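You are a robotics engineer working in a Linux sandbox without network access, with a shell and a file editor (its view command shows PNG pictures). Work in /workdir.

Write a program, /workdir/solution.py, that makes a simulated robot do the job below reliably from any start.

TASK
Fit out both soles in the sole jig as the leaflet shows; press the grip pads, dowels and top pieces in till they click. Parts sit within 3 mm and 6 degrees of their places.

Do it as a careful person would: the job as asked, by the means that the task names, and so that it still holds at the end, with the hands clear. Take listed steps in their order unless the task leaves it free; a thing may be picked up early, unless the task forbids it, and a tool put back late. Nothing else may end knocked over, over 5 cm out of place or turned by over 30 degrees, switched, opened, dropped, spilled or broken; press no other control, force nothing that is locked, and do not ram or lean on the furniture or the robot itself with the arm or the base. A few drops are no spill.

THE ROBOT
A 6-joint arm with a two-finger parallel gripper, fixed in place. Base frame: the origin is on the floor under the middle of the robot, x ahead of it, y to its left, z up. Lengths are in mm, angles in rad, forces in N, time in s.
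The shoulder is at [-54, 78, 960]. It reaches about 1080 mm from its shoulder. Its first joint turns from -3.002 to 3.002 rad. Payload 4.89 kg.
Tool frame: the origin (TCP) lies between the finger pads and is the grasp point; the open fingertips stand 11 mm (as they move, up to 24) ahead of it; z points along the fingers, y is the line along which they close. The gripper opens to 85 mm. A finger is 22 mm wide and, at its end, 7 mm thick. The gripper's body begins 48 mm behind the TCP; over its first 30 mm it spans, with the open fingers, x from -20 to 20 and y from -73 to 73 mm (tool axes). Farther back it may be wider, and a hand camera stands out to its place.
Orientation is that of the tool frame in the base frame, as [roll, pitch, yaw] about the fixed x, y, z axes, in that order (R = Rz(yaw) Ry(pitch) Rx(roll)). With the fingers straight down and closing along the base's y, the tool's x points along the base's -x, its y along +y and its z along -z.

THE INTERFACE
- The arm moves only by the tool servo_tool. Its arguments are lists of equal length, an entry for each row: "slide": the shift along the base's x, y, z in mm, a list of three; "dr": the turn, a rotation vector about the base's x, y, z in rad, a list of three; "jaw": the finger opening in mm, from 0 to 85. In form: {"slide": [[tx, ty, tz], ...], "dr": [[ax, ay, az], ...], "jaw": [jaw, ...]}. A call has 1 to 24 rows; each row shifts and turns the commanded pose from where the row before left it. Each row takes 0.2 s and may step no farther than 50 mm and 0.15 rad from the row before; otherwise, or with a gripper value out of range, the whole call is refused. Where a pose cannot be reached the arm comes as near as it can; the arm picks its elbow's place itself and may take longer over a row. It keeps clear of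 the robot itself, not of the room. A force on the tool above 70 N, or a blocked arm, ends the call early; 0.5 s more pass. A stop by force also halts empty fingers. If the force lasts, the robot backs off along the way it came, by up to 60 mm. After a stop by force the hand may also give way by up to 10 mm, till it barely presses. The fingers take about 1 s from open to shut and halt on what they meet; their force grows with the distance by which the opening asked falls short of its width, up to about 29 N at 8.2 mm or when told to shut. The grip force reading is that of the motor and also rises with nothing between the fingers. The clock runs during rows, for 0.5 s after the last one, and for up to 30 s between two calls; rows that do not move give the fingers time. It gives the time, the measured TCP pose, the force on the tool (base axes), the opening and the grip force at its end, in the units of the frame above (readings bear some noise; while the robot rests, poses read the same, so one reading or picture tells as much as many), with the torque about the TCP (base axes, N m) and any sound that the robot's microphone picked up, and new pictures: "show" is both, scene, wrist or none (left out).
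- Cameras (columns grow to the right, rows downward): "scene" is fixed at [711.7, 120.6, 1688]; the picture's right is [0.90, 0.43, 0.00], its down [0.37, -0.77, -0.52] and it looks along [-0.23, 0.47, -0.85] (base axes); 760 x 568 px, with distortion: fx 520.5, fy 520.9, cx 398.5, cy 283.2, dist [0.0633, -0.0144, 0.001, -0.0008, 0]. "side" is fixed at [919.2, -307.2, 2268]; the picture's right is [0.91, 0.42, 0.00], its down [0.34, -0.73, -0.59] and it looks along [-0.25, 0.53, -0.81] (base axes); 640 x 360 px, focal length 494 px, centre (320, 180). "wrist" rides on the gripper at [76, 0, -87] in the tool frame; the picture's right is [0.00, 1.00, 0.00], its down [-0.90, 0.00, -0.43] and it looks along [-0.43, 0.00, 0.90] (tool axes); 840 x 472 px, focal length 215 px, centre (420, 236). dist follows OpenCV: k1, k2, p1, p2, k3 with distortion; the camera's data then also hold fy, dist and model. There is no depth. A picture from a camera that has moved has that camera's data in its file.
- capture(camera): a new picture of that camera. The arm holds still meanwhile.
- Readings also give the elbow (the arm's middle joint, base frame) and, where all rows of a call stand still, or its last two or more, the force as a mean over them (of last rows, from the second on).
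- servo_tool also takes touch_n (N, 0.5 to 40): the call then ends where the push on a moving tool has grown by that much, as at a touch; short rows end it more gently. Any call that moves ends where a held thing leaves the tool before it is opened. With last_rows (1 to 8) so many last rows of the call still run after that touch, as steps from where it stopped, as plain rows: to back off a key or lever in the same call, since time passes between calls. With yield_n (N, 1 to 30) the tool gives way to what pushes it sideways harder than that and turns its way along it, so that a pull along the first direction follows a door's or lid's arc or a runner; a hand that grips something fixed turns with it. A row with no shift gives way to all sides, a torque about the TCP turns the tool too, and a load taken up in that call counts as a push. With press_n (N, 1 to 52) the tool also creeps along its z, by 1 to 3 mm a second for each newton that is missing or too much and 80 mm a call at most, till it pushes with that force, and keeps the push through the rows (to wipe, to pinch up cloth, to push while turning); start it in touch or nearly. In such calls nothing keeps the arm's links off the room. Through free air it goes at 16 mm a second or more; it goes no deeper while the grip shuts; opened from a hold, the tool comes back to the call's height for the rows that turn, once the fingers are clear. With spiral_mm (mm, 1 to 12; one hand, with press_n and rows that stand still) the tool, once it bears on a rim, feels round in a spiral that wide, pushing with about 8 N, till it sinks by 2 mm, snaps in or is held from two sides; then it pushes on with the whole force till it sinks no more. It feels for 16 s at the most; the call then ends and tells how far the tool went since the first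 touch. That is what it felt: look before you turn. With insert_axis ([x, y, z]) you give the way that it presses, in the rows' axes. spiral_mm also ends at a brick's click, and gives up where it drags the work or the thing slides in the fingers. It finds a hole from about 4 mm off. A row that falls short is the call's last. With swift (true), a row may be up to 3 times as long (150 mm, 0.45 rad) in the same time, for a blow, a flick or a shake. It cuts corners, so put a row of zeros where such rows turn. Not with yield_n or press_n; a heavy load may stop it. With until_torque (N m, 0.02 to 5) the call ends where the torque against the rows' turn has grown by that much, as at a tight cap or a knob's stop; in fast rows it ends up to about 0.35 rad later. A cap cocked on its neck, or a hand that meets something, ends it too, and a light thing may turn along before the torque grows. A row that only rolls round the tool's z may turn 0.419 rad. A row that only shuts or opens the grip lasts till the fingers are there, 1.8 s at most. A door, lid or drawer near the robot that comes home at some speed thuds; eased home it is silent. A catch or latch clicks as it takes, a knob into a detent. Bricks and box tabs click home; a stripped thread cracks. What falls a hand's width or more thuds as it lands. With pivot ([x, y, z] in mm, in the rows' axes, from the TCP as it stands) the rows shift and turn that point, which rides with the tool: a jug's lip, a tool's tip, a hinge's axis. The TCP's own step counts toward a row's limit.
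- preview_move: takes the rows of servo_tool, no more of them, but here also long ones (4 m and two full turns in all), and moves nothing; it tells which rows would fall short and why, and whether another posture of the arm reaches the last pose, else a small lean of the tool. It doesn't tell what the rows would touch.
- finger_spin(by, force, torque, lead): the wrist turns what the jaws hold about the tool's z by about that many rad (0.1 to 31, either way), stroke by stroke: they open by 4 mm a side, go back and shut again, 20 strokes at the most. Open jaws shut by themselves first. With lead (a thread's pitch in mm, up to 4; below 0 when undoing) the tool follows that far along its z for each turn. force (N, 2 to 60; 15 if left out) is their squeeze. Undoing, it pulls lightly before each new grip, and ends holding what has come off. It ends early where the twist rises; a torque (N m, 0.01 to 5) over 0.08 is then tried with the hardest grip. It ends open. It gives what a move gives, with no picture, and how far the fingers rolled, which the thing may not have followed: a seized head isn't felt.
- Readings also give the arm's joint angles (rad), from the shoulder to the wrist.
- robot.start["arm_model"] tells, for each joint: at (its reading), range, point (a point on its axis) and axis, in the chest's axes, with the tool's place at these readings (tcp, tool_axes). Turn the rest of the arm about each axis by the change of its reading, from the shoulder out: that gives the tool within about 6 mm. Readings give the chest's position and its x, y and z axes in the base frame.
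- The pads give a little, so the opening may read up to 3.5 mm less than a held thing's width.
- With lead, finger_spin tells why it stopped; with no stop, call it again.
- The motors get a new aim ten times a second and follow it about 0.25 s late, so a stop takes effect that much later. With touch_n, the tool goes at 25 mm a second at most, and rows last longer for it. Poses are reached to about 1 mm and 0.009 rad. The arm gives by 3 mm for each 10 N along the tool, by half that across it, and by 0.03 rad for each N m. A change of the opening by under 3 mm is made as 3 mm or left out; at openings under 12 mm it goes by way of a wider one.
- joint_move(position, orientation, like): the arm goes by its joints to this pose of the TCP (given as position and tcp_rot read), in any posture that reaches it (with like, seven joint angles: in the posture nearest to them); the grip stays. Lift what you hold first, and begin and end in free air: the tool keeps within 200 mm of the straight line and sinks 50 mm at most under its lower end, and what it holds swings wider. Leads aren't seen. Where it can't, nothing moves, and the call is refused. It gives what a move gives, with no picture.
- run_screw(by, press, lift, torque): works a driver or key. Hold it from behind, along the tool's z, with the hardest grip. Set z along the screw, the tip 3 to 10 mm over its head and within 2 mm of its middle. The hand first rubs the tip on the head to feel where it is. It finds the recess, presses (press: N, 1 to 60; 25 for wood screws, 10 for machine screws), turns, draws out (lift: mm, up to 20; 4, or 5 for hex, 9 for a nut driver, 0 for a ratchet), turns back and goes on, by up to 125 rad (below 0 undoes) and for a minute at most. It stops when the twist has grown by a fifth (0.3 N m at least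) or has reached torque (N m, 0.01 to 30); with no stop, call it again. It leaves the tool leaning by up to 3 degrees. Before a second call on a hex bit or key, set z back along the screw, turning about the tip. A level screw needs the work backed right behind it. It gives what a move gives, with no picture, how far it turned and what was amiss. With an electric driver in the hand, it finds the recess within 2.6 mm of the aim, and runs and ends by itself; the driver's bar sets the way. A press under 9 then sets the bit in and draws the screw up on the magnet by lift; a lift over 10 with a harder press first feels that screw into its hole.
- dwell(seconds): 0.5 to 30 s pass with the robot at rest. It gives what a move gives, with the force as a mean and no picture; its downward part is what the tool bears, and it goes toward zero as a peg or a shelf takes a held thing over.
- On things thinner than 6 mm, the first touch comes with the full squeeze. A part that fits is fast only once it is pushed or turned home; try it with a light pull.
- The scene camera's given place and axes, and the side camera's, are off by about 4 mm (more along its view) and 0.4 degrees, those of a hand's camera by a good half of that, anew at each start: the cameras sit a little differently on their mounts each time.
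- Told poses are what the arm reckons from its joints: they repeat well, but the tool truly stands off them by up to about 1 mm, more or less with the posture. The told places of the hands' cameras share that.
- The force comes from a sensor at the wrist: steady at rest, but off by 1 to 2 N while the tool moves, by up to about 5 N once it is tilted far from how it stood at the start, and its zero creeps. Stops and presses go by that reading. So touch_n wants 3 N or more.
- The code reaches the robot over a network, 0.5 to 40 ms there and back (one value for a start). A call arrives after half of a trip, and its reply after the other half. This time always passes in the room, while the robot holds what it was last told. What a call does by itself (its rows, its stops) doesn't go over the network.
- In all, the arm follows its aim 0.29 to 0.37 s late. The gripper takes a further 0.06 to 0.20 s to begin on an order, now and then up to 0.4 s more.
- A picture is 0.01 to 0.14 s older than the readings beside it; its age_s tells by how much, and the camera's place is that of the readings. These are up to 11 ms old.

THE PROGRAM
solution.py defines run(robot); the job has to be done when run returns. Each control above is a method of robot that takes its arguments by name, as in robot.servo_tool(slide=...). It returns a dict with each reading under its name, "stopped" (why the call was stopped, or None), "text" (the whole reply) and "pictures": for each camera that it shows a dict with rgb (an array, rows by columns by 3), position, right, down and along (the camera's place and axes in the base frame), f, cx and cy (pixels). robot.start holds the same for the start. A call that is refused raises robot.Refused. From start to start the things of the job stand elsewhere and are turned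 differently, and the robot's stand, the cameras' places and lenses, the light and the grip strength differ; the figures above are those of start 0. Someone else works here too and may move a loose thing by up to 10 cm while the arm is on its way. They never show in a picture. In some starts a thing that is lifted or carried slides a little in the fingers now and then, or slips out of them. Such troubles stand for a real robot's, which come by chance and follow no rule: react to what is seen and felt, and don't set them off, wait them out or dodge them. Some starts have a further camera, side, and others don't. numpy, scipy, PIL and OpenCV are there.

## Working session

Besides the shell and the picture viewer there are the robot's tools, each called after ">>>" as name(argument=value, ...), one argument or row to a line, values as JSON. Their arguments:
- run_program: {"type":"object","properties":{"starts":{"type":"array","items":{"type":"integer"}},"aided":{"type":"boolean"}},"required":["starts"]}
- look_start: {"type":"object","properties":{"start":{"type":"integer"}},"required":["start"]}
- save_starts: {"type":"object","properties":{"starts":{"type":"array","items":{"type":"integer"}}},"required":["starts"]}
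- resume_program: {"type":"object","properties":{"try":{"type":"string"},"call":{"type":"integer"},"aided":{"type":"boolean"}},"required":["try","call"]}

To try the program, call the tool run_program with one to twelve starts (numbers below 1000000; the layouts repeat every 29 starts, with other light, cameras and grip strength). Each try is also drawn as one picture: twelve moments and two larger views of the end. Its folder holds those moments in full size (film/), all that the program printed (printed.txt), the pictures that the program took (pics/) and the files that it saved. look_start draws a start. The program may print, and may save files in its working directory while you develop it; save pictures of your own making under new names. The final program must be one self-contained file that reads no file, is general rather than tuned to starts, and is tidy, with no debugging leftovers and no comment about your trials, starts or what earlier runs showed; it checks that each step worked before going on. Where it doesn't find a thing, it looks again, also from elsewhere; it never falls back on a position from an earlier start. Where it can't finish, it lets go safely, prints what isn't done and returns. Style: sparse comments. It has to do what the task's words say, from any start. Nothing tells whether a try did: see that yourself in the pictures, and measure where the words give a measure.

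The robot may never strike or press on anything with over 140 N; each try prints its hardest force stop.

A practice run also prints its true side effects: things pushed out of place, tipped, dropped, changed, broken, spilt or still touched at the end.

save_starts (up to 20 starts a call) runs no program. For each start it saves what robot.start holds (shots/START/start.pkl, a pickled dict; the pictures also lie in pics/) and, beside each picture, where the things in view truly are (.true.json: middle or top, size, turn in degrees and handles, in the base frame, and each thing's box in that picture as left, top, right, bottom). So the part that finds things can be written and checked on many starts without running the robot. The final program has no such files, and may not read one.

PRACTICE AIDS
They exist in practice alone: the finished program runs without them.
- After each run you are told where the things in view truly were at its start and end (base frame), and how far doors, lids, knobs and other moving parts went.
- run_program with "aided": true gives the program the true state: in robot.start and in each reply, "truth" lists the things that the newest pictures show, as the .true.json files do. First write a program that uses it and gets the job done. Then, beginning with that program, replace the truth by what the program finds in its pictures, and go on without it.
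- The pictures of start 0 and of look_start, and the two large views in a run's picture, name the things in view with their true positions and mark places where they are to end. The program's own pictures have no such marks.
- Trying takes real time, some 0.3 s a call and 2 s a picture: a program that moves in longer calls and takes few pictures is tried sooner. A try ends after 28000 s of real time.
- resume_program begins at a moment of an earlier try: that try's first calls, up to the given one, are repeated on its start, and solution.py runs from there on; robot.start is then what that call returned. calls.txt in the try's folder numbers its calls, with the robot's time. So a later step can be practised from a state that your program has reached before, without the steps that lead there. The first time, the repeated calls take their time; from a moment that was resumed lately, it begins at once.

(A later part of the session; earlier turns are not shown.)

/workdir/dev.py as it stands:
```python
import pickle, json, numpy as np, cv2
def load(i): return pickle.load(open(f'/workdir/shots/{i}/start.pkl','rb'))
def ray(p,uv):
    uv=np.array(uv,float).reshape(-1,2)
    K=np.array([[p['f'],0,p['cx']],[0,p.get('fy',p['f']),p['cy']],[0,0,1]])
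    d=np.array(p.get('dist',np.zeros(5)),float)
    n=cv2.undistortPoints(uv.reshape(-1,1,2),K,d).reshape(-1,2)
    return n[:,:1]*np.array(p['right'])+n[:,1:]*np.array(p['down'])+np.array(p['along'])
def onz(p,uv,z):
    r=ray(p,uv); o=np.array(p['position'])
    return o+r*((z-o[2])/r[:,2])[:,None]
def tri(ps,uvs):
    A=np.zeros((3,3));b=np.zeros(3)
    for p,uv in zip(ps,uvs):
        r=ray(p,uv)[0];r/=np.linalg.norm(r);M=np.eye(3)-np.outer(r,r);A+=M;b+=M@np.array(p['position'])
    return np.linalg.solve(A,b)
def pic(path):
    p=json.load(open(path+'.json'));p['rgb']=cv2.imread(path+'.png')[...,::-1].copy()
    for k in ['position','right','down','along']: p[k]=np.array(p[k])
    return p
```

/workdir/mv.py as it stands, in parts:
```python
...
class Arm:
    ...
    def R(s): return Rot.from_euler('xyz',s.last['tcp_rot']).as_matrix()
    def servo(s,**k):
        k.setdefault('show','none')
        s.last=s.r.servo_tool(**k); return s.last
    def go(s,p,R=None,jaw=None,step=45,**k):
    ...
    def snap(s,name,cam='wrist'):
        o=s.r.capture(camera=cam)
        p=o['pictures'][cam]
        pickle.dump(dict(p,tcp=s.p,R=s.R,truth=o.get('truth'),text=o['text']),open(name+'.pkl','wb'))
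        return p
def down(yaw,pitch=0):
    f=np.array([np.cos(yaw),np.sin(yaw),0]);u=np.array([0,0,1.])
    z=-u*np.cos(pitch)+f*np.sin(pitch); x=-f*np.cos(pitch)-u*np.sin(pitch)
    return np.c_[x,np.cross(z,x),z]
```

>>> run_program(
  starts=[0],
  aided=true,
)

```text
start 0: the program ran to its end; ended at 50 s after 29 calls; force stops 0; side effects: none; picture: runs/003_start0/film.png
truly, at the start (base frame, mm): left sole middle [239.0, 892.0, 767.0], turned 63.0 degrees; dark heel lift middle [639.0, 440.0, 763.0], turned 48.0 degrees; pale heel lift middle [516.0, 442.0, 763.0], turned 48.0 degrees; tan heel lift middle [694.0, 501.0, 763.0], turned 48.0 degrees; right sole middle [134.0, 945.0, 767.0], turned 63.0 degrees; dark heel lift middle [626.0, 563.0, 763.0], turned 48.0 degrees; pale heel lift middle [707.0, 379.0, 763.0], turned 48.0 degrees; tan heel lift middle [584.0, 380.0, 763.0], turned 48.0 degrees; heel dowel middle [735.0, 438.0, 763.0], turned -42.0 degrees; heel dowel middle [761.0, 466.0, 763.0], turned -42.0 degrees; rubber top piece middle [652.0, 318.0, 764.0], turned 48.0 degrees; grip pad middle [706.0, 604.0, 760.0], turned -42.0 degrees; heel dowel middle [763.0, 412.0, 763.0], turned -42.0 degrees; heel dowel middle [789.0, 440.0, 763.0], turned -42.0 degrees; rubber top piece middle [571.0, 502.0, 764.0], turned 48.0 degrees; grip pad middle [795.0, 523.0, 760.0], turned -42.0 degrees
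truly, at the end (base frame, mm): left sole middle [239.0, 892.0, 767.0], turned 63.0 degrees; dark heel lift middle [639.0, 440.0, 763.0], turned 48.0 degrees; pale heel lift middle [516.0, 442.0, 763.0], turned 48.0 degrees; tan heel lift middle [694.0, 501.0, 763.0], turned 48.0 degrees; right sole middle [134.0, 945.0, 767.0], turned 63.0 degrees; dark heel lift middle [626.0, 563.0, 763.0], turned 48.0 degrees; pale heel lift middle [707.0, 379.0, 763.0], turned 48.0 degrees; tan heel lift middle [584.0, 380.0, 763.0], turned 48.0 degrees; heel dowel middle [735.0, 438.0, 763.0], turned -42.0 degrees; heel dowel middle [761.0, 466.0, 763.0], turned -42.0 degrees; rubber top piece middle [652.0, 318.0, 764.0], turned 48.0 degrees; grip pad middle [706.0, 604.0, 760.0], turned -42.0 degrees; heel dowel middle [763.0, 412.0, 763.0], turned -42.0 degrees; heel dowel middle [789.0, 440.0, 763.0], turned -42.0 degrees; rubber top piece middle [571.0, 502.0, 764.0], turned 48.0 degrees; grip pad middle [795.0, 523.0, 760.0], turned -42.0 degrees
.4]
tcp_rot: [3.124, 0.569, -2.142]
ft_force: [1.4, -1.2, -1.7]
ft_torque: [0.28, 0.09, 0.12]
gripper_width: 85.0
grasp_force: 0.1
joint angles: [0.997, 1.379, 0.0, 0.021, 1.967, 1.552, -0.002]
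elbow: [280.0, 354.1, 1040.6]
out of reach, approached as far as the arm can: row 1 (row 1: joint 3 at its end (1 is at the shoulder); short by 23.0 mm and 0.035 rad)
joints allow a turn about the tool's z of: [2.967, -2.967]
chest position: [0.0, 0.0, 960.1]
chest axes: [[1.0, 0.0, 0.0], [0.0, 1.0, 0.0], [0.0, 0.0, 1.0]]
[687.13236992 891.3782598  961.45416284]
time_s: 18.4
position: [523.5, 922.4, 958.4]
tcp_rot: [3.128, 0.594, -2.131]
ft_force: [1.6, -1.5, -1.4]
ft_torque: [0.3, 0.12, 0.15]
gripper_width: 85.0
grasp_force: 0.1
joint angles: [0.965, 1.384, 0.0, 0.021, 1.998, 1.531, -0.038]
elbow: [292.0, 347.0, 1039.0]
out of reach, approached as far as the arm can: row 1 (row 1: joint 3 at its end (1 is at the shoulder); short by 11.0 mm and 0.0 rad)
joints allow a turn about the tool's z of: [2.967, -2.967]
chest position: [0.0, 0.0, 960.1]
chest axes: [[1.0, 0.0, 0.0], [0.0, 1.0, 0.0], [0.0, 0.0, 1.0]]
[661.36611437 846.03956012 864.60116915]
time_s: 26.5
position: [661.7, 846.2, 864.3]
tcp_rot: [3.139, 0.7, -2.091]
ft_force: [1.8, -1.9, -1.4]
ft_torque: [0.34, 0.12, 0.19]
gripper_width: 85.0
grasp_force: 0.1
joint angles: [0.782, 1.319, 0.0, 0.454, 2.454, 1.396, -0.208]
elbow: [347.0, 294.9, 1066.0]
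joints allow a turn about the tool's z of: [3.142, -2.793]
chest position: [0.0, 0.0, 960.1]
chest axes: [[1.0, 0.0, 0.0], [0.0, 1.0, 0.0], [0.0, 0.0, 1.0]]
[557.0368932  905.33048363 864.60116915]
time_s: 32.0
position: [556.9, 905.6, 864.8]
tcp_rot: [3.138, 0.7, -2.087]
ft_force: [2.3, -1.8, -1.3]
ft_torque: [0.36, 0.18, 0.23]
gripper_width: 85.0
grasp_force: 0.1
joint angles: [0.918, 1.292, 0.0, 0.513, 2.499, 1.48, -0.105]
elbow: [303.1, 329.0, 1077.1]
joints allow a turn about the tool's z of: [3.142, -2.967]
chest position: [0.0, 0.0, 960.1]
chest axes: [[1.0, 0.0, 0.0], [0.0, 1.0, 0.0], [0.0, 0.0, 1.0]]
[452.70767203 964.62140714 864.60116915]
time_s: 37.6
position: [453.0, 964.8, 864.7]
tcp_rot: [-3.136, 0.695, -2.084]
ft_force: [2.3, -1.8, -1.1]
ft_torque: [0.32, 0.17, 0.21]
gripper_width: 85.0
grasp_force: 0.0
joint angles: [1.056, 1.353, 0.0, 0.384, 2.433, 1.576, -0.002]
elbow: [257.9, 365.0, 1052.2]
joints allow a turn about the tool's z of: [2.967, -2.967]
chest position: [0.0, 0.0, 960.1]
chest axes: [[1.0, 0.0, 0.0], [0.0, 1.0, 0.0], [0.0, 0.0, 1.0]]
```

```bash
cd /workdir; ls runs/003_start0 runs/003_start0/*/; cat runs/003_start0/calls.txt | head -40; head -60 runs/003_start0/printed.txt
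```

```text
runs/003_start0:
calls.txt
film
film.png
jig_hi.pkl
jig_lo.pkl
leaf0.pkl
leaf1.pkl
leaf2.pkl
leaf3.pkl
leaf4.pkl
leaf5.pkl
pics
printed.txt
rack_hi.pkl
rack_lo.pkl
sc.pkl
solution.py
tray_hi.pkl
tray_lo.pkl

runs/003_start0/film/:
00_0s.png
01_15s.png
02_15s.png
03_26s.png
04_32s.png
05_38s.png
06_38s.png
07_43s.png
08_49s.png
09_50s.png
10_50s.png
11_50s.png

runs/003_start0/pics/:
000_scene.json
000_scene.png
000_side.json
000_side.png
000_wrist.json
000_wrist.png
002_wrist.json
002_wrist.png
004_wrist.json
004_wrist.png
009_wrist.json
009_wrist.png
011_wrist.json
011_wrist.png
013_wrist.json
013_wrist.png
016_wrist.json
016_wrist.png
019_wrist.json
019_wrist.png
022_wrist.json
022_wrist.png
025_wrist.json
025_wrist.png
028_wrist.json
028_wrist.png
032_wrist.json
032_wrist.png
034_wrist.json
034_wrist.png
035_scene.json
035_scene.png
1 2.2 s servo_tool
2 2.2 s capture
3 3.5 s servo_tool
4 3.5 s capture
5 4.9 s servo_tool
6 4.9 s preview_move
7 15.3 s servo_tool
8 15.3 s capture
9 16.4 s servo_tool
10 16.4 s capture
11 18.4 s servo_tool
12 18.4 s capture
13 26.5 s servo_tool
14 26.5 s capture
15 32.0 s servo_tool
16 32.1 s capture
17 37.6 s servo_tool
18 37.6 s capture
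19 39.8 s servo_tool
20 42.1 s servo_tool
21 42.1 s capture
22 43.5 s servo_tool
23 43.5 s capture
24 44.8 s servo_tool
25 48.8 s servo_tool
26 48.8 s capture
27 49.9 s servo_tool
28 50.0 s capture
29 50.0 s capture
time_s: 2.2
position: [429.0, 699.9, 949.6]
tcp_rot: [3.14, -0.002, -2.335]
ft_force: [-0.3, 0.4, -0.1]
ft_torque: [-0.07, -0.06, -0.01]
gripper_width: 85.0
grasp_force: 0.1
joint angles: [0.915, 0.768, 0.0, 0.993, 1.759, 1.569, 0.108]
elbow: [234.0, 237.9, 1265.9]
joints allow a turn about the tool's z of: [2.793, -3.142]
chest position: [0.1, 0.0, 960.1]
chest axes: [[1.0, 0.0, 0.0], [0.0, 1.0, 0.0], [0.0, 0.0, 1.0]]
time_s: 3.5
position: [420.5, 699.6, 830.7]
tcp_rot: [3.14, 0.0, -2.337]
ft_force: [-0.3, 0.1, 0.0]
ft_torque: [-0.02, -0.04, 0.0]
gripper_width: 85.0
grasp_force: 0.1
joint angles: [0.923, 0.853, 0.0, 1.155, 2.009, 1.569, 0.119]
elbow: [248.0, 260.1, 1238.9]
joints allow a turn about the tool's z of: [2.793, -3.142]
chest position: [0.0, 0.0, 960.1]
chest axes: [[1.0, 0.0, 0.0], [0.0, 1.0, 0.0], [0.0, 0.0, 1.0]]
[[-2.34238687e-01 -8.69410176e-01  4.35038139e-01]
 [-4.12169997e-01  4.94091029e-01  7.65499803e-01]
 [-8.80481761e-01  2.77555756e-17 -4.74080024e-01]] [-0.43503814 -0.7654998   0.47408002]
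every row is in reach
[504.55623287 995.13737594 961.45416284]
time_s: 15.3
position: [485.8, 930.1, 958.8]
tcp_rot: [3.122, 0.548, -2.152]
ft_force: [1.7, -1.4, -1.4]
ft_torque: [0.29, 0.13, 0.12]
gripper_width: 85.0
grasp_force: 0.0
joint angles: [1.007, 1.365, 0.0, 0.037, 1.95, 1.56, 0.016]
elbow: [276.0, 354.9, 1047.0]
out of reach, approached as far as the arm can: row 6 (row 6: joint 3 at its end (1 is at the shoulder); short by 24.0 mm and 0.052 rad)
joints allow a turn about the tool's z of: [2.967, -2.967]
chest position: [0.0, 0.0, 960.1]
chest axes: [[1.0, 0.0, 0.0], [0.0, 1.0, 0.0], [0.0, 0.0, 1.0]]
[582.80314875 950.66918331 961.45416284]
time_s: 16.4
position: [495.8, 930.3, 958.4]
tcp_rot: [3.124, 0.569, -2.142]
ft_force: [1.4, -1.2, -1.7]
ft_torque: [0.28, 0.09, 0.12]
gripper_width: 85.0
grasp_force: 0.1
joint angles: [0.997, 1.379, 0.0, 0.021, 1.967, 1.552, -0.002]
elbow: [280.0, 354.1, 1040.6]
out of reach, approached as far as the arm can: row 1 (row 1: joint 3 at its end (1 is at the shoulder); short by 23.0 mm and 0.035 rad)
joints allow a turn about the tool's z of: [2.967, -2.967]
chest position: [0.0, 0.0, 960.1]
chest axes: [[1.0, 0.0, 0.0], [0.0, 1.0, 0.0], [0.0, 0.0, 1.0]]
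[687.13236992 891.3782598  961.45416284]
time_s: 18.4
position: [523.5, 922.4, 958.4]
tcp_rot: [3.128, 0.594, -2.131]
```

```bash
cd /workdir; python3 -c "
from dev import *
d='runs/003_start0/pics/'
ims=[cv2.imread(d+f'{n:03d}_wrist.png') for n in [9,13,16,19,22,2]]
ims=[cv2.resize(i[:400,120:720],None,fx=1.3,fy=1.3,interpolation=cv2.INTER_CUBIC) for i in ims]
cv2.imwrite('v/a.png',np.vstack([np.hstack(ims[:2]),np.hstack(ims[2:4]),np.hstack(ims[4:])]))
"
```

```text
(no output)
```

View /workdir/v/a.png

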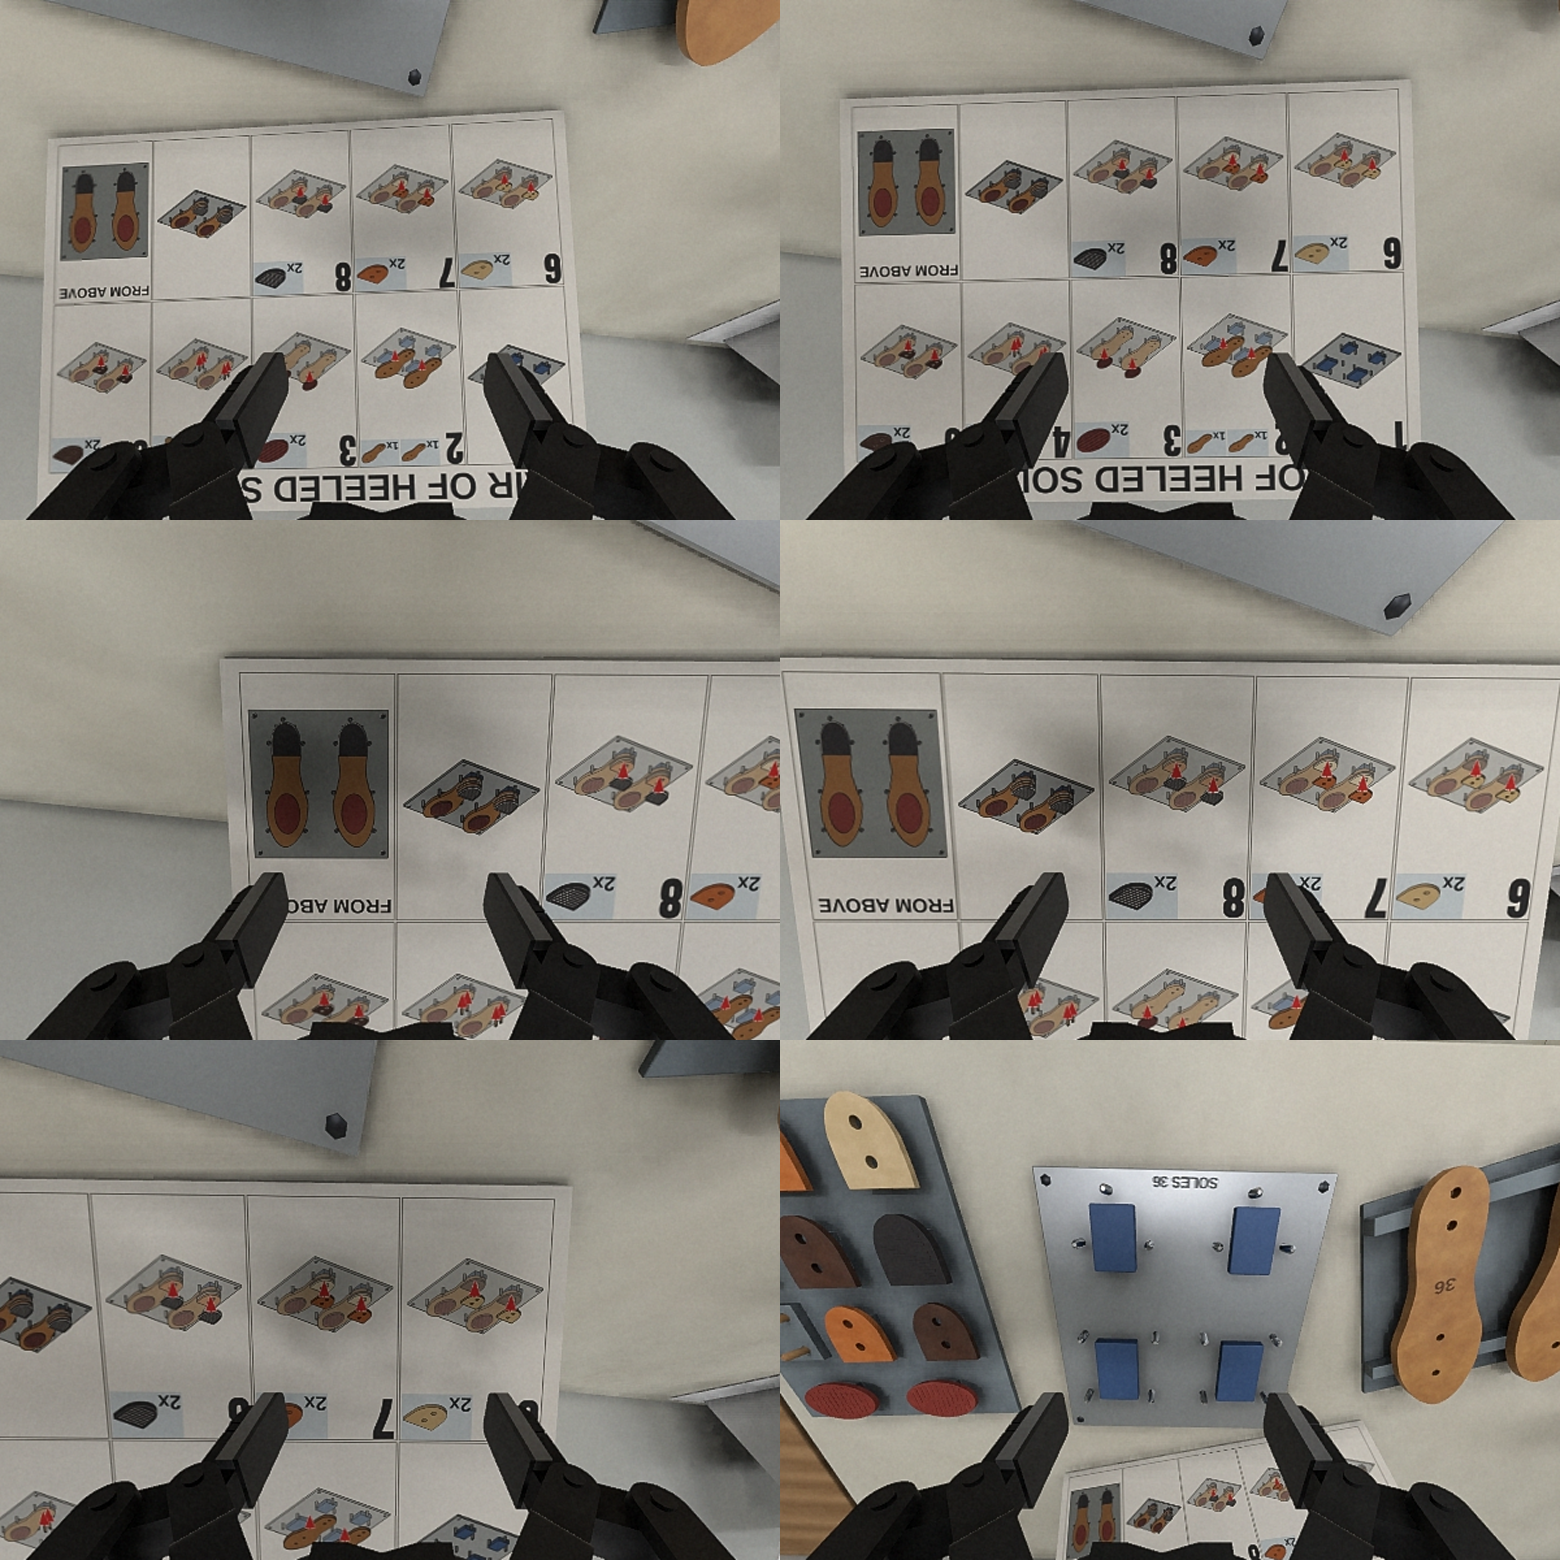

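```bash
cd /workdir; python3 -c "
from dev import *
d='runs/003_start0/pics/'
a=cv2.imread(d+'016_wrist.png')[130:290,290:560][::-1,::-1]
b=cv2.imread(d+'013_wrist.png')[220:365,160:590][::-1,::-1]
a=cv2.resize(a,None,fx=5,fy=5,interpolation=cv2.INTER_CUBIC)
b=cv2.resize(b,(1350,455),interpolation=cv2.INTER_CUBIC)
cv2.imwrite('v/a.png',np.clip(np.vstack([a,b])*1.35,0,255).astype(np.uint8))
ims=[cv2.imread(d+f'{n:03d}_wrist.png') for n in [4,25,28,34]]
cv2.imwrite('v/b.png',np.vstack([np.hstack(ims[:2]),np.hstack(ims[2:4])]))
"
```

```text
(no output)
```

View /workdir/v/a.png

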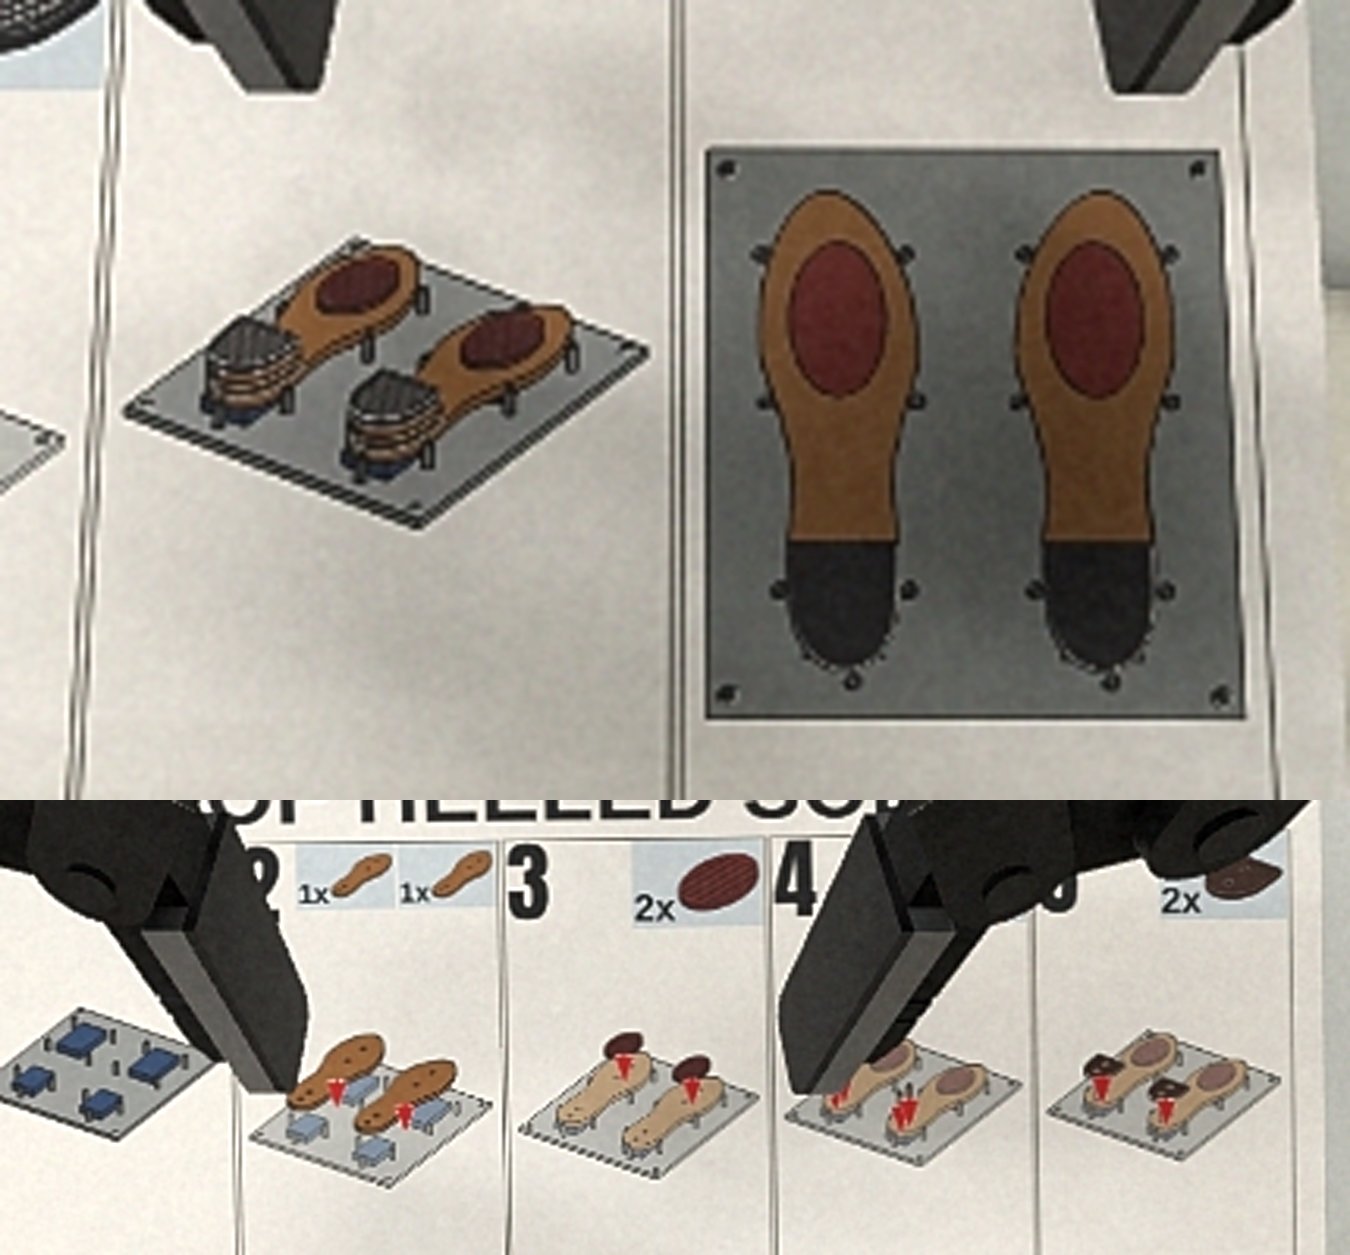

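View /workdir/v/b.png

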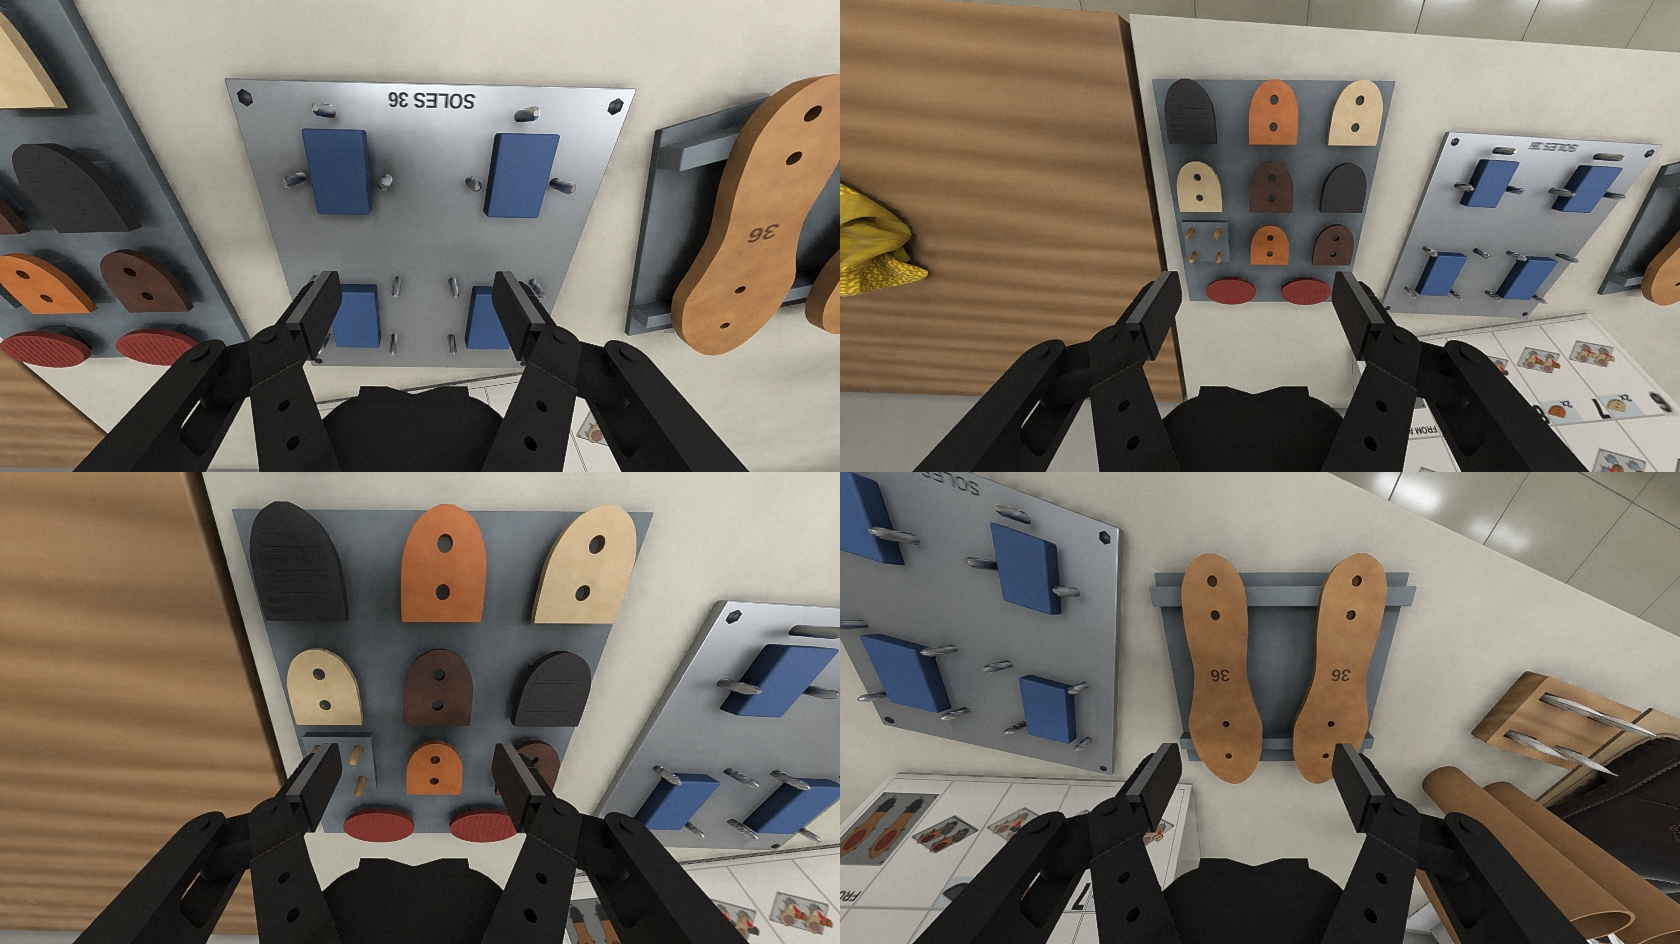

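```bash
cd /workdir; cat >> dev.py <<'E'
def proj(p,P):
    P=np.asarray(P,float); d=P-np.array(p['position'])
    x=d@np.array(p['right']);y=d@np.array(p['down']);z=d@np.array(p['along'])
    z=np.maximum(z,1e-3);x=x/z;y=y/z
    if 'dist' in p:
        k1,k2,p1,p2,k3=p['dist'];r2=x*x+y*y;g=1+k1*r2+k2*r2*r2+k3*r2**3
        x,y=x*g+2*p1*x*y+p2*(r2+2*x*x),y*g+p1*(r2+2*y*y)+2*p2*x*y
    return np.stack([p['f']*x+p['cx'],p.get('fy',p['f'])*y+p['cy']],-1)
def ortho(p,c,yaw,z,W,H,s,grid=0):
    # picture: up = yaw direction (u), right = -v
    u=np.array([np.cos(yaw),np.sin(yaw),0]);v=np.array([-np.sin(yaw),np.cos(yaw),0])
    jj,ii=np.meshgrid(np.arange(int(W*s)),np.arange(int(H*s)))
    P=np.array([c[0],c[1],z])+(H/2-ii/s)[...,None]*u+(W/2-jj/s)[...,None]*v
    uv=proj(p,P).astype(np.float32)
    im=cv2.remap(p['rgb'],uv[...,0],uv[...,1],cv2.INTER_CUBIC)
    if grid:
        o=im.copy()
        for a in np.arange(-(H//2//grid)*grid,H/2,grid):
            y=int((H/2-a)*s);cv2.line(o,(0,y),(im.shape[1],y),(0,255,0),1);cv2.putText(im,str(int(a)),(0,y),0,.4,(255,255,0),1)
        for a in np.arange(-(W//2//grid)*grid,W/2,grid):
            x=int((W/2-a)*s);cv2.line(o,(x,0),(x,im.shape[0]),(0,255,0),1);cv2.putText(im,str(int(a)),(x,10),0,.4,(255,255,0),1)
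        im=cv2.addWeighted(im,.8,o,.2,0)
    return im
def pk(path): return pickle.load(open(path,'rb'))
def show(im,name='a'): cv2.imwrite(f'/workdir/v/{name}.png',np.ascontiguousarray(im[...,::-1]))
E
python3 -c "
from dev import *
d='runs/003_start0/'
p=pk(d+'rack_lo.pkl');print(p['text'],p['position'],p['tcp']); print(p['R'].T@(p['position']-p['tcp']),p['R'].T@p['along'],p['R'].T@p['right'])
a=ortho(p,(186.5,918.5),np.radians(63),772,230,290,3,20)
p=pk(d+'jig_hi.pkl')
b=ortho(p,(437,720),np.radians(46),748,270,290,3,20)
show(np.hstack([a,b]))
print(p['truth'][:3])
"
```

```text
taken [167.2 831.3 978.9] [201.7 898.8 893.6]
[ 7.52066098e+01  7.31491062e-03 -8.58286420e+01] [-4.30318339e-01 -2.27372170e-04  9.02635101e-01] [1.47290884e-03 9.99964702e-01 9.82272715e-04]
[{'name': 'left sole', 'centre': [239.0, 892.0, 767.0], 'size': [245.0, 82.0, 10.0], 'yaw': 63.0, 'tilt': 0, 'foot_top_z': [762.0, 772.0]}, {'name': 'dark heel lift', 'centre': [639.0, 440.0, 763.0], 'size': [64.0, 57.0, 6.0], 'yaw': 48.0, 'tilt': 0, 'foot_top_z': [760.0, 766.0]}, {'name': 'pale heel lift', 'centre': [516.0, 442.0, 763.0], 'size': [63.0, 56.0, 6.0], 'yaw': 48.0, 'tilt': 0, 'foot_top_z': [760.0, 766.0]}]
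```

View /workdir/v/a.png

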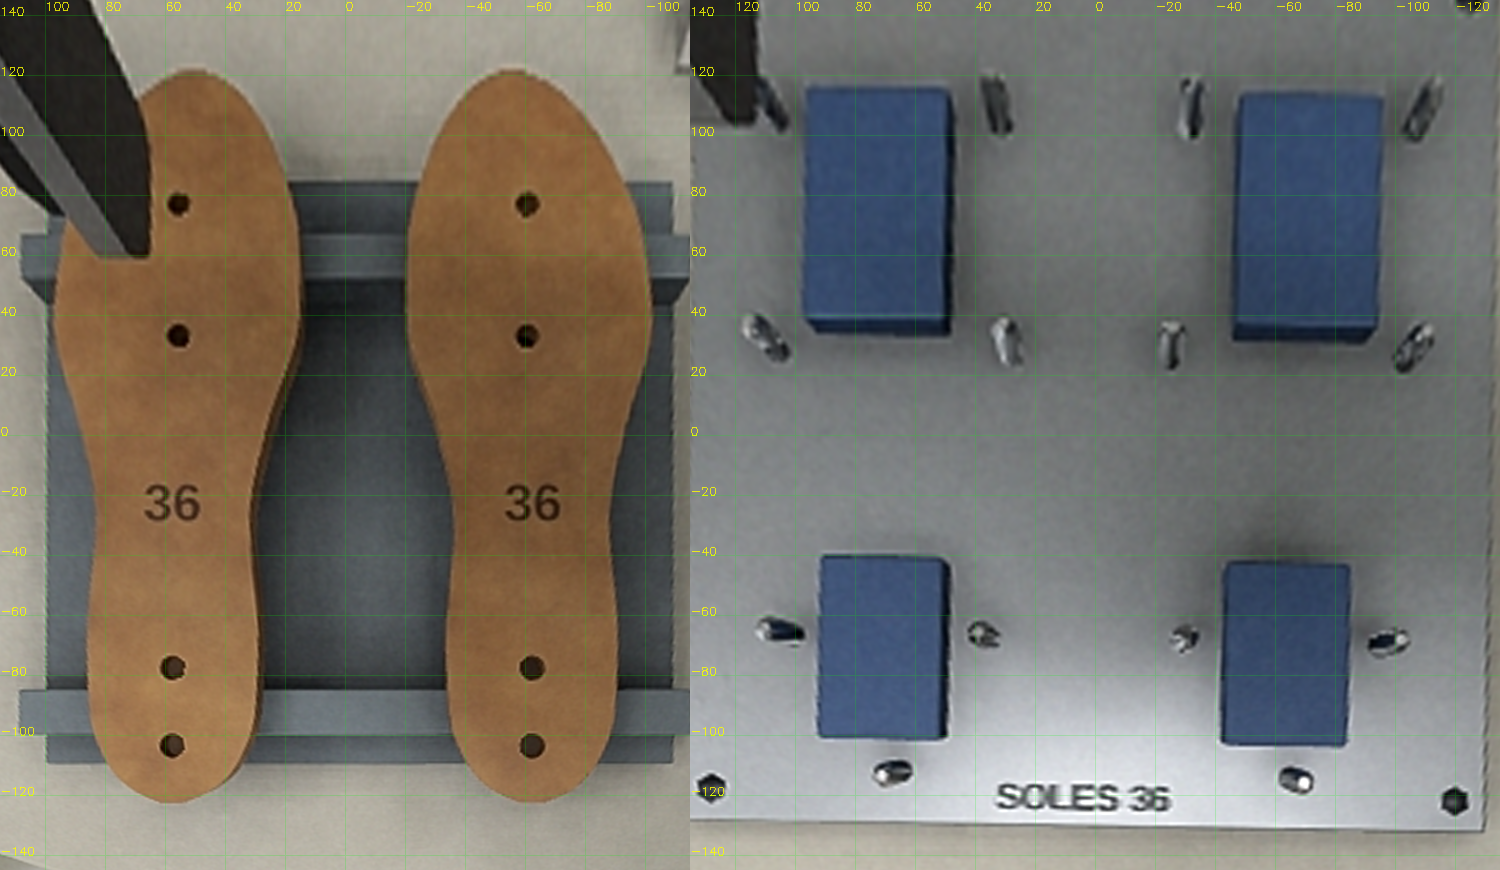

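```bash
cd /workdir; python3 -c "
from dev import *
from scipy.spatial.transform import Rotation as Rot
np.set_printoptions(precision=3,suppress=True,linewidth=200)
ims=[]
for i in range(12):
    s=load(i);p=s['pictures']['wrist'];R=Rot.from_euler('xyz',s['tcp_rot']).as_matrix()
    print(i,R.T@(p['position']-s['position']),R.T@p['along'],R.T@p['right'],p['cx'],p['cy'],p['f'])
    ims.append(cv2.resize(p['rgb'][255:355,275:565],None,fx=1.8,fy=1.8,interpolation=cv2.INTER_CUBIC))
show(np.vstack([np.hstack(ims[i:i+3]) for i in range(0,12,3)]))
"
```

```text
0 [ 75.4     0.308 -86.101] [-0.431 -0.     0.902] [0.001 1.    0.001] 420.0 236.0 215.3
1 [ 76.4    -0.306 -86.   ] [-0.43  -0.     0.903] [-0.  1.  0.] 420.0 236.0 215.3
2 [ 75.9    -1.082 -86.099] [-0.431  0.001  0.902] [ 0.001  1.    -0.   ] 420.0 236.0 215.3
3 [ 75.228   0.294 -86.151] [-0.429 -0.001  0.903] [-0.     1.     0.001] 420.0 236.0 215.3
4 [ 75.5    0.69 -86.2 ] [-0.431  0.     0.903] [0.001 1.    0.   ] 420.0 236.0 215.3
5 [ 76.271   0.772 -85.747] [-0.431 -0.001  0.902] [-0.003  1.    -0.   ] 420.0 236.0 215.3
6 [ 74.9     0.306 -85.8  ] [-0.431 -0.     0.902] [0.002 1.    0.001] 420.0 236.0 215.3
7 [ 76.1     0.096 -86.   ] [-0.43   0.001  0.903] [ 0.002  1.    -0.   ] 420.0 236.0 215.3
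8 [ 75.    -0.58 -86.1 ] [-0.431  0.     0.902] [0.001 1.    0.   ] 420.0 236.0 215.3
9 [ 75.328  -0.82  -86.35 ] [-0.431  0.002  0.903] [ 0.002  1.    -0.001] 420.0 236.0 215.3
10 [ 75.3    -0.607 -86.3  ] [-0.431  0.     0.903] [-0.002  1.    -0.001] 420.0 236.0 215.3
11 [ 75.371   0.871 -86.049] [-0.431 -0.001  0.902] [-0.  1.  0.] 420.0 236.0 215.3
```

View /workdir/v/a.png

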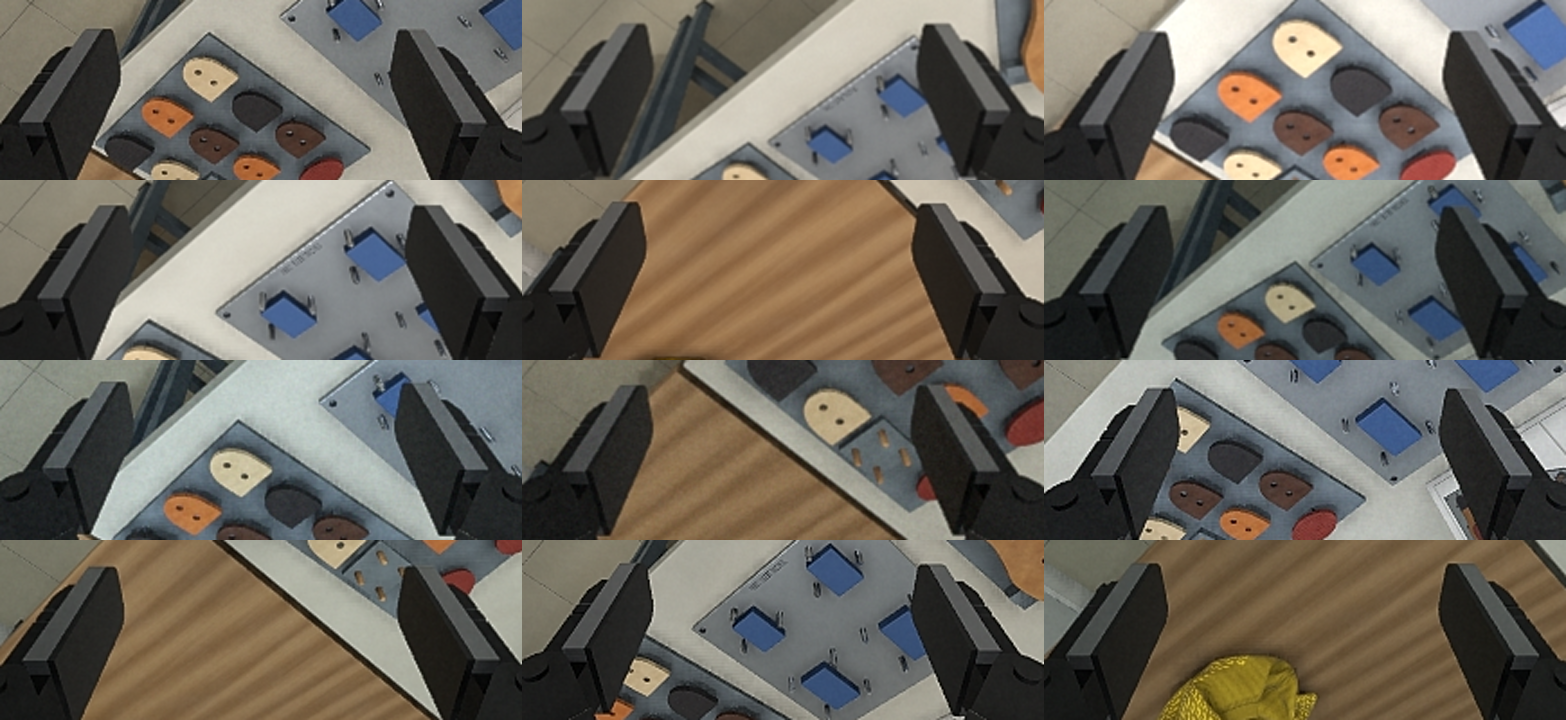

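```bash
cd /workdir; cat mv.py > solution.py; cat >> solution.py <<'E'
def run(robot):
    a=Arm(robot)
    def at(c,y,u,v,z):
        return np.array([c[0]+u*np.cos(y)-v*np.sin(y),c[1]+u*np.sin(y)+v*np.cos(y),z])
    def view(name,cam,yaw,pitch=0):
        R=down(yaw,pitch); p=cam-R@np.array([76,0,-86])
        o=a.go(p,R)
        if o['stopped'] or 'reach' in o['text']: print(name,o['text'])
        a.snap(name)
    y=np.radians(45.3);c=(437,723)
    a.go([430,700,950],down(y))
    k=0
    for u,v,z,dy in [(-60,0,1000,0),(0,0,1000,-1.5),(0,0,1000,1.5),(-60,0,1000,0),(-100,65,900,0),(-100,-65,900,0),(10,-65,900,0),(10,65,900,0),(60,90,900,-1.57),(60,-20,900,-1.57),(-70,-20,900,-1.57),(-70,90,900,-1.57),(-70,0,900,1.57),(60,0,900,1.57),(60,-100,900,1.57),(-70,-100,900,1.57)]:
        view(f'jig{k}',at(c,y,u,v,z),y+dy);k+=1
    a.go([430,700,900],down(y))
    view('jigside0',at(c,y,-200,0,880),y,.5)
    a.go([430,700,900],down(y))
    y=np.radians(48);c=(681,458)
    k=0
    for u,v,z,dy in [(-60,0,1000,0),(-140,112,890,0),(-140,20,890,0),(-140,-72,890,0),(-60,-72,890,0),(-60,20,890,0),(-60,112,890,0),(20,112,890,0),(20,20,890,0),(20,-72,900,0),(100,-40,890,0),(100,80,890,0),(125,120,890,-1.57),(125,0,890,-1.57),(40,-30,900,-1.57),(40,-110,900,1.57),(0,0,1000,1.57),(0,0,1000,-1.57)]:
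        view(f'tray{k}',at(c,y,u,v,z),y+dy);k+=1
    a.go([660,440,950],down(y))
    y=np.radians(63);c=(186.5,918.5)
    a.go([186,918,950],down(y))
    k=0
    for u,v,z,dy in [(-60,0,1000,0),(-100,59,900,0),(-100,-59,900,0),(0,-59,900,0),(0,59,900,0),(0,20,950,-1.57),(0,-60,950,1.57)]:
        view(f'rack{k}',at(c,y,u,v,z),y+dy);k+=1
    a.go([430,700,950],down(y))
    a.go([500,800,900],down(y))
    for j in [70,60,50,20,8,0]:
        o=a.servo(slide=[[0,0,0]],dr=[[0,0,0]],jaw=[j]);a.jaw=j
        print(j,o['time_s'],o['position'],o['gripper_width'],o['grasp_force']);a.snap(f'jaw{j}')
E
```

```text
(no output)
```

>>> run_program(
  starts=[0],
  aided=true,
)

```text
start 0: the program ran to its end; ended at 107 s after 103 calls; force stops 0; side effects: none; picture: runs/004_start0/film.png
truly, at the start (base frame, mm): left sole middle [239.0, 892.0, 767.0], turned 63.0 degrees; dark heel lift middle [639.0, 440.0, 763.0], turned 48.0 degrees; pale heel lift middle [516.0, 442.0, 763.0], turned 48.0 degrees; tan heel lift middle [694.0, 501.0, 763.0], turned 48.0 degrees; right sole middle [134.0, 945.0, 767.0], turned 63.0 degrees; dark heel lift middle [626.0, 563.0, 763.0], turned 48.0 degrees; pale heel lift middle [707.0, 379.0, 763.0], turned 48.0 degrees; tan heel lift middle [584.0, 380.0, 763.0], turned 48.0 degrees; heel dowel middle [735.0, 438.0, 763.0], turned -42.0 degrees; heel dowel middle [761.0, 466.0, 763.0], turned -42.0 degrees; rubber top piece middle [652.0, 318.0, 764.0], turned 48.0 degrees; grip pad middle [706.0, 604.0, 760.0], turned -42.0 degrees; heel dowel middle [763.0, 412.0, 763.0], turned -42.0 degrees; heel dowel middle [789.0, 440.0, 763.0], turned -42.0 degrees; rubber top piece middle [571.0, 502.0, 764.0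], turned 48.0 degrees; grip pad middle [795.0, 523.0, 760.0], turned -42.0 degrees
truly, at the end (base frame, mm): left sole middle [239.0, 892.0, 767.0], turned 63.0 degrees; dark heel lift middle [639.0, 440.0, 763.0], turned 48.0 degrees; pale heel lift middle [516.0, 442.0, 763.0], turned 48.0 degrees; tan heel lift middle [694.0, 501.0, 763.0], turned 48.0 degrees; right sole middle [134.0, 945.0, 767.0], turned 63.0 degrees; dark heel lift middle [626.0, 563.0, 763.0], turned 48.0 degrees; pale heel lift middle [707.0, 379.0, 763.0], turned 48.0 degrees; tan heel lift middle [584.0, 380.0, 763.0], turned 48.0 degrees; heel dowel middle [735.0, 438.0, 763.0], turned -42.0 degrees; heel dowel middle [761.0, 466.0, 763.0], turned -42.0 degrees; rubber top piece middle [652.0, 318.0, 764.0], turned 48.0 degrees; grip pad middle [706.0, 604.0, 760.0], turned -42.0 degrees; heel dowel middle [763.0, 412.0, 763.0], turned -42.0 degrees; heel dowel middle [789.0, 440.0, 763.0], turned -42.0 degrees; rubber top piece middle [571.0, 502.0, 764.0], turned 48.0 degrees; grip pad middle [795.0, 523.0, 760.0], turned -42.0 degrees
1.0]]
rack1 time_s: 85.6
position: [129.7, 919.3, 822.7]
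tcp_rot: [3.138, 0.006, -2.046]
ft_force: [-0.2, 0.3, 0.1]
ft_torque: [-0.03, -0.02, 0.0]
gripper_width: 85.0
grasp_force: 0.0
joint angles: [1.349, 1.426, 0.0, 0.035, 1.468, 1.567, 0.253]
elbow: [146.2, 412.0, 1020.9]
out of reach, approached as far as the arm can: row 4 (row 4: joint 3 at its end (1 is at the shoulder); short by 11.0 mm and 0.0 rad)
joints allow a turn about the tool's z of: [2.793, -3.142]
chest position: [0.0, 0.0, 960.1]
chest axes: [[1.0, 0.0001, 0.0], [-0.0001, 1.0, 0.0], [0.0, 0.0, 1.0]]
rack3 time_s: 88.2
position: [245.1, 902.4, 813.8]
tcp_rot: [3.138, 0.002, -2.037]
ft_force: [-0.6, 0.1, 0.3]
ft_torque: [-0.02, -0.1, -0.01]
gripper_width: 85.0
grasp_force: 0.0
joint angles: [1.222, 1.41, 0.0, 0.091, 1.503, 1.567, 0.117]
elbow: [197.0, 397.0, 1028.0]
out of reach, approached as far as the arm can: row 2 (row 2: joint 3 at its end (1 is at the shoulder); short by 30.0 mm and 0.0 rad)
joints allow a turn about the tool's z of: [2.793, -3.142]
chest position: [0.0, 0.0, 960.1]
chest axes: [[1.0, 0.0, 0.0], [0.0, 1.0, 0.0], [0.0, 0.0, 1.0]]
rack4 time_s: 89.2
position: [243.2, 903.6, 813.7]
tcp_rot: [3.138, 0.004, -2.037]
ft_force: [-0.1, 0.4, 0.1]
ft_torque: [-0.05, -0.02, -0.01]
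gripper_width: 85.0
grasp_force: 0.0
joint angles: [1.223, 1.435, 0.0, 0.04, 1.478, 1.567, 0.119]
elbow: [196.0, 397.9, 1018.0]
out of reach, approached as far as the arm can: row 1 (row 1: joint 3 at its end (1 is at the shoulder); short by 43.0 mm and 0.0 rad)
joints allow a turn about the tool's z of: [2.793, -3.142]
chest position: [0.0, 0.0, 960.1]
chest axes: [[1.0, 0.0, 0.0], [0.0, 1.0, 0.0], [0.0, 0.0, 1.0]]
rack6 time_s: 94.7
position: [214.6, 901.3, 863.4]
tcp_rot: [3.14, 0.004, -2.592]
ft_force: [-0.2, -0.1, -0.3]
ft_torque: [0.03, -0.03, -0.01]
gripper_width: 85.0
grasp_force: 0.0
joint angles: [1.255, 1.382, 0.0, 0.021, 1.407, 1.571, 0.703]
elbow: [182.9, 398.9, 1039.8]
out of reach, approached as far as the arm can: row 8 (row 8: joint 3 at its end (1 is at the shoulder); short by 3.0 mm and 0.07 rad)
joints allow a turn about the tool's z of: [2.269, -3.665]
chest position: [0.0, 0.0, 960.1]
chest axes: [[1.0, 0.0, 0.0], [0.0, 1.0, 0.0], [0.0, 0.0, 1.0]]
70 99.8 [495.8, 794.5, 902.4] 70.3 0.2
60 100.9 [495.7, 794.5, 902.4] 60.5 0.1
50 102.3 [495.8, 794.5, 902.4] 50.4 0.0
20 103.8 [495.8, 794.5, 902.4] 20.3 0.1
8 105.0 [495.8, 794.5, 902.4] 8.4 0.2
0 106.6 [495.8, 794.5, 902.4] 0.0 23.4
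```

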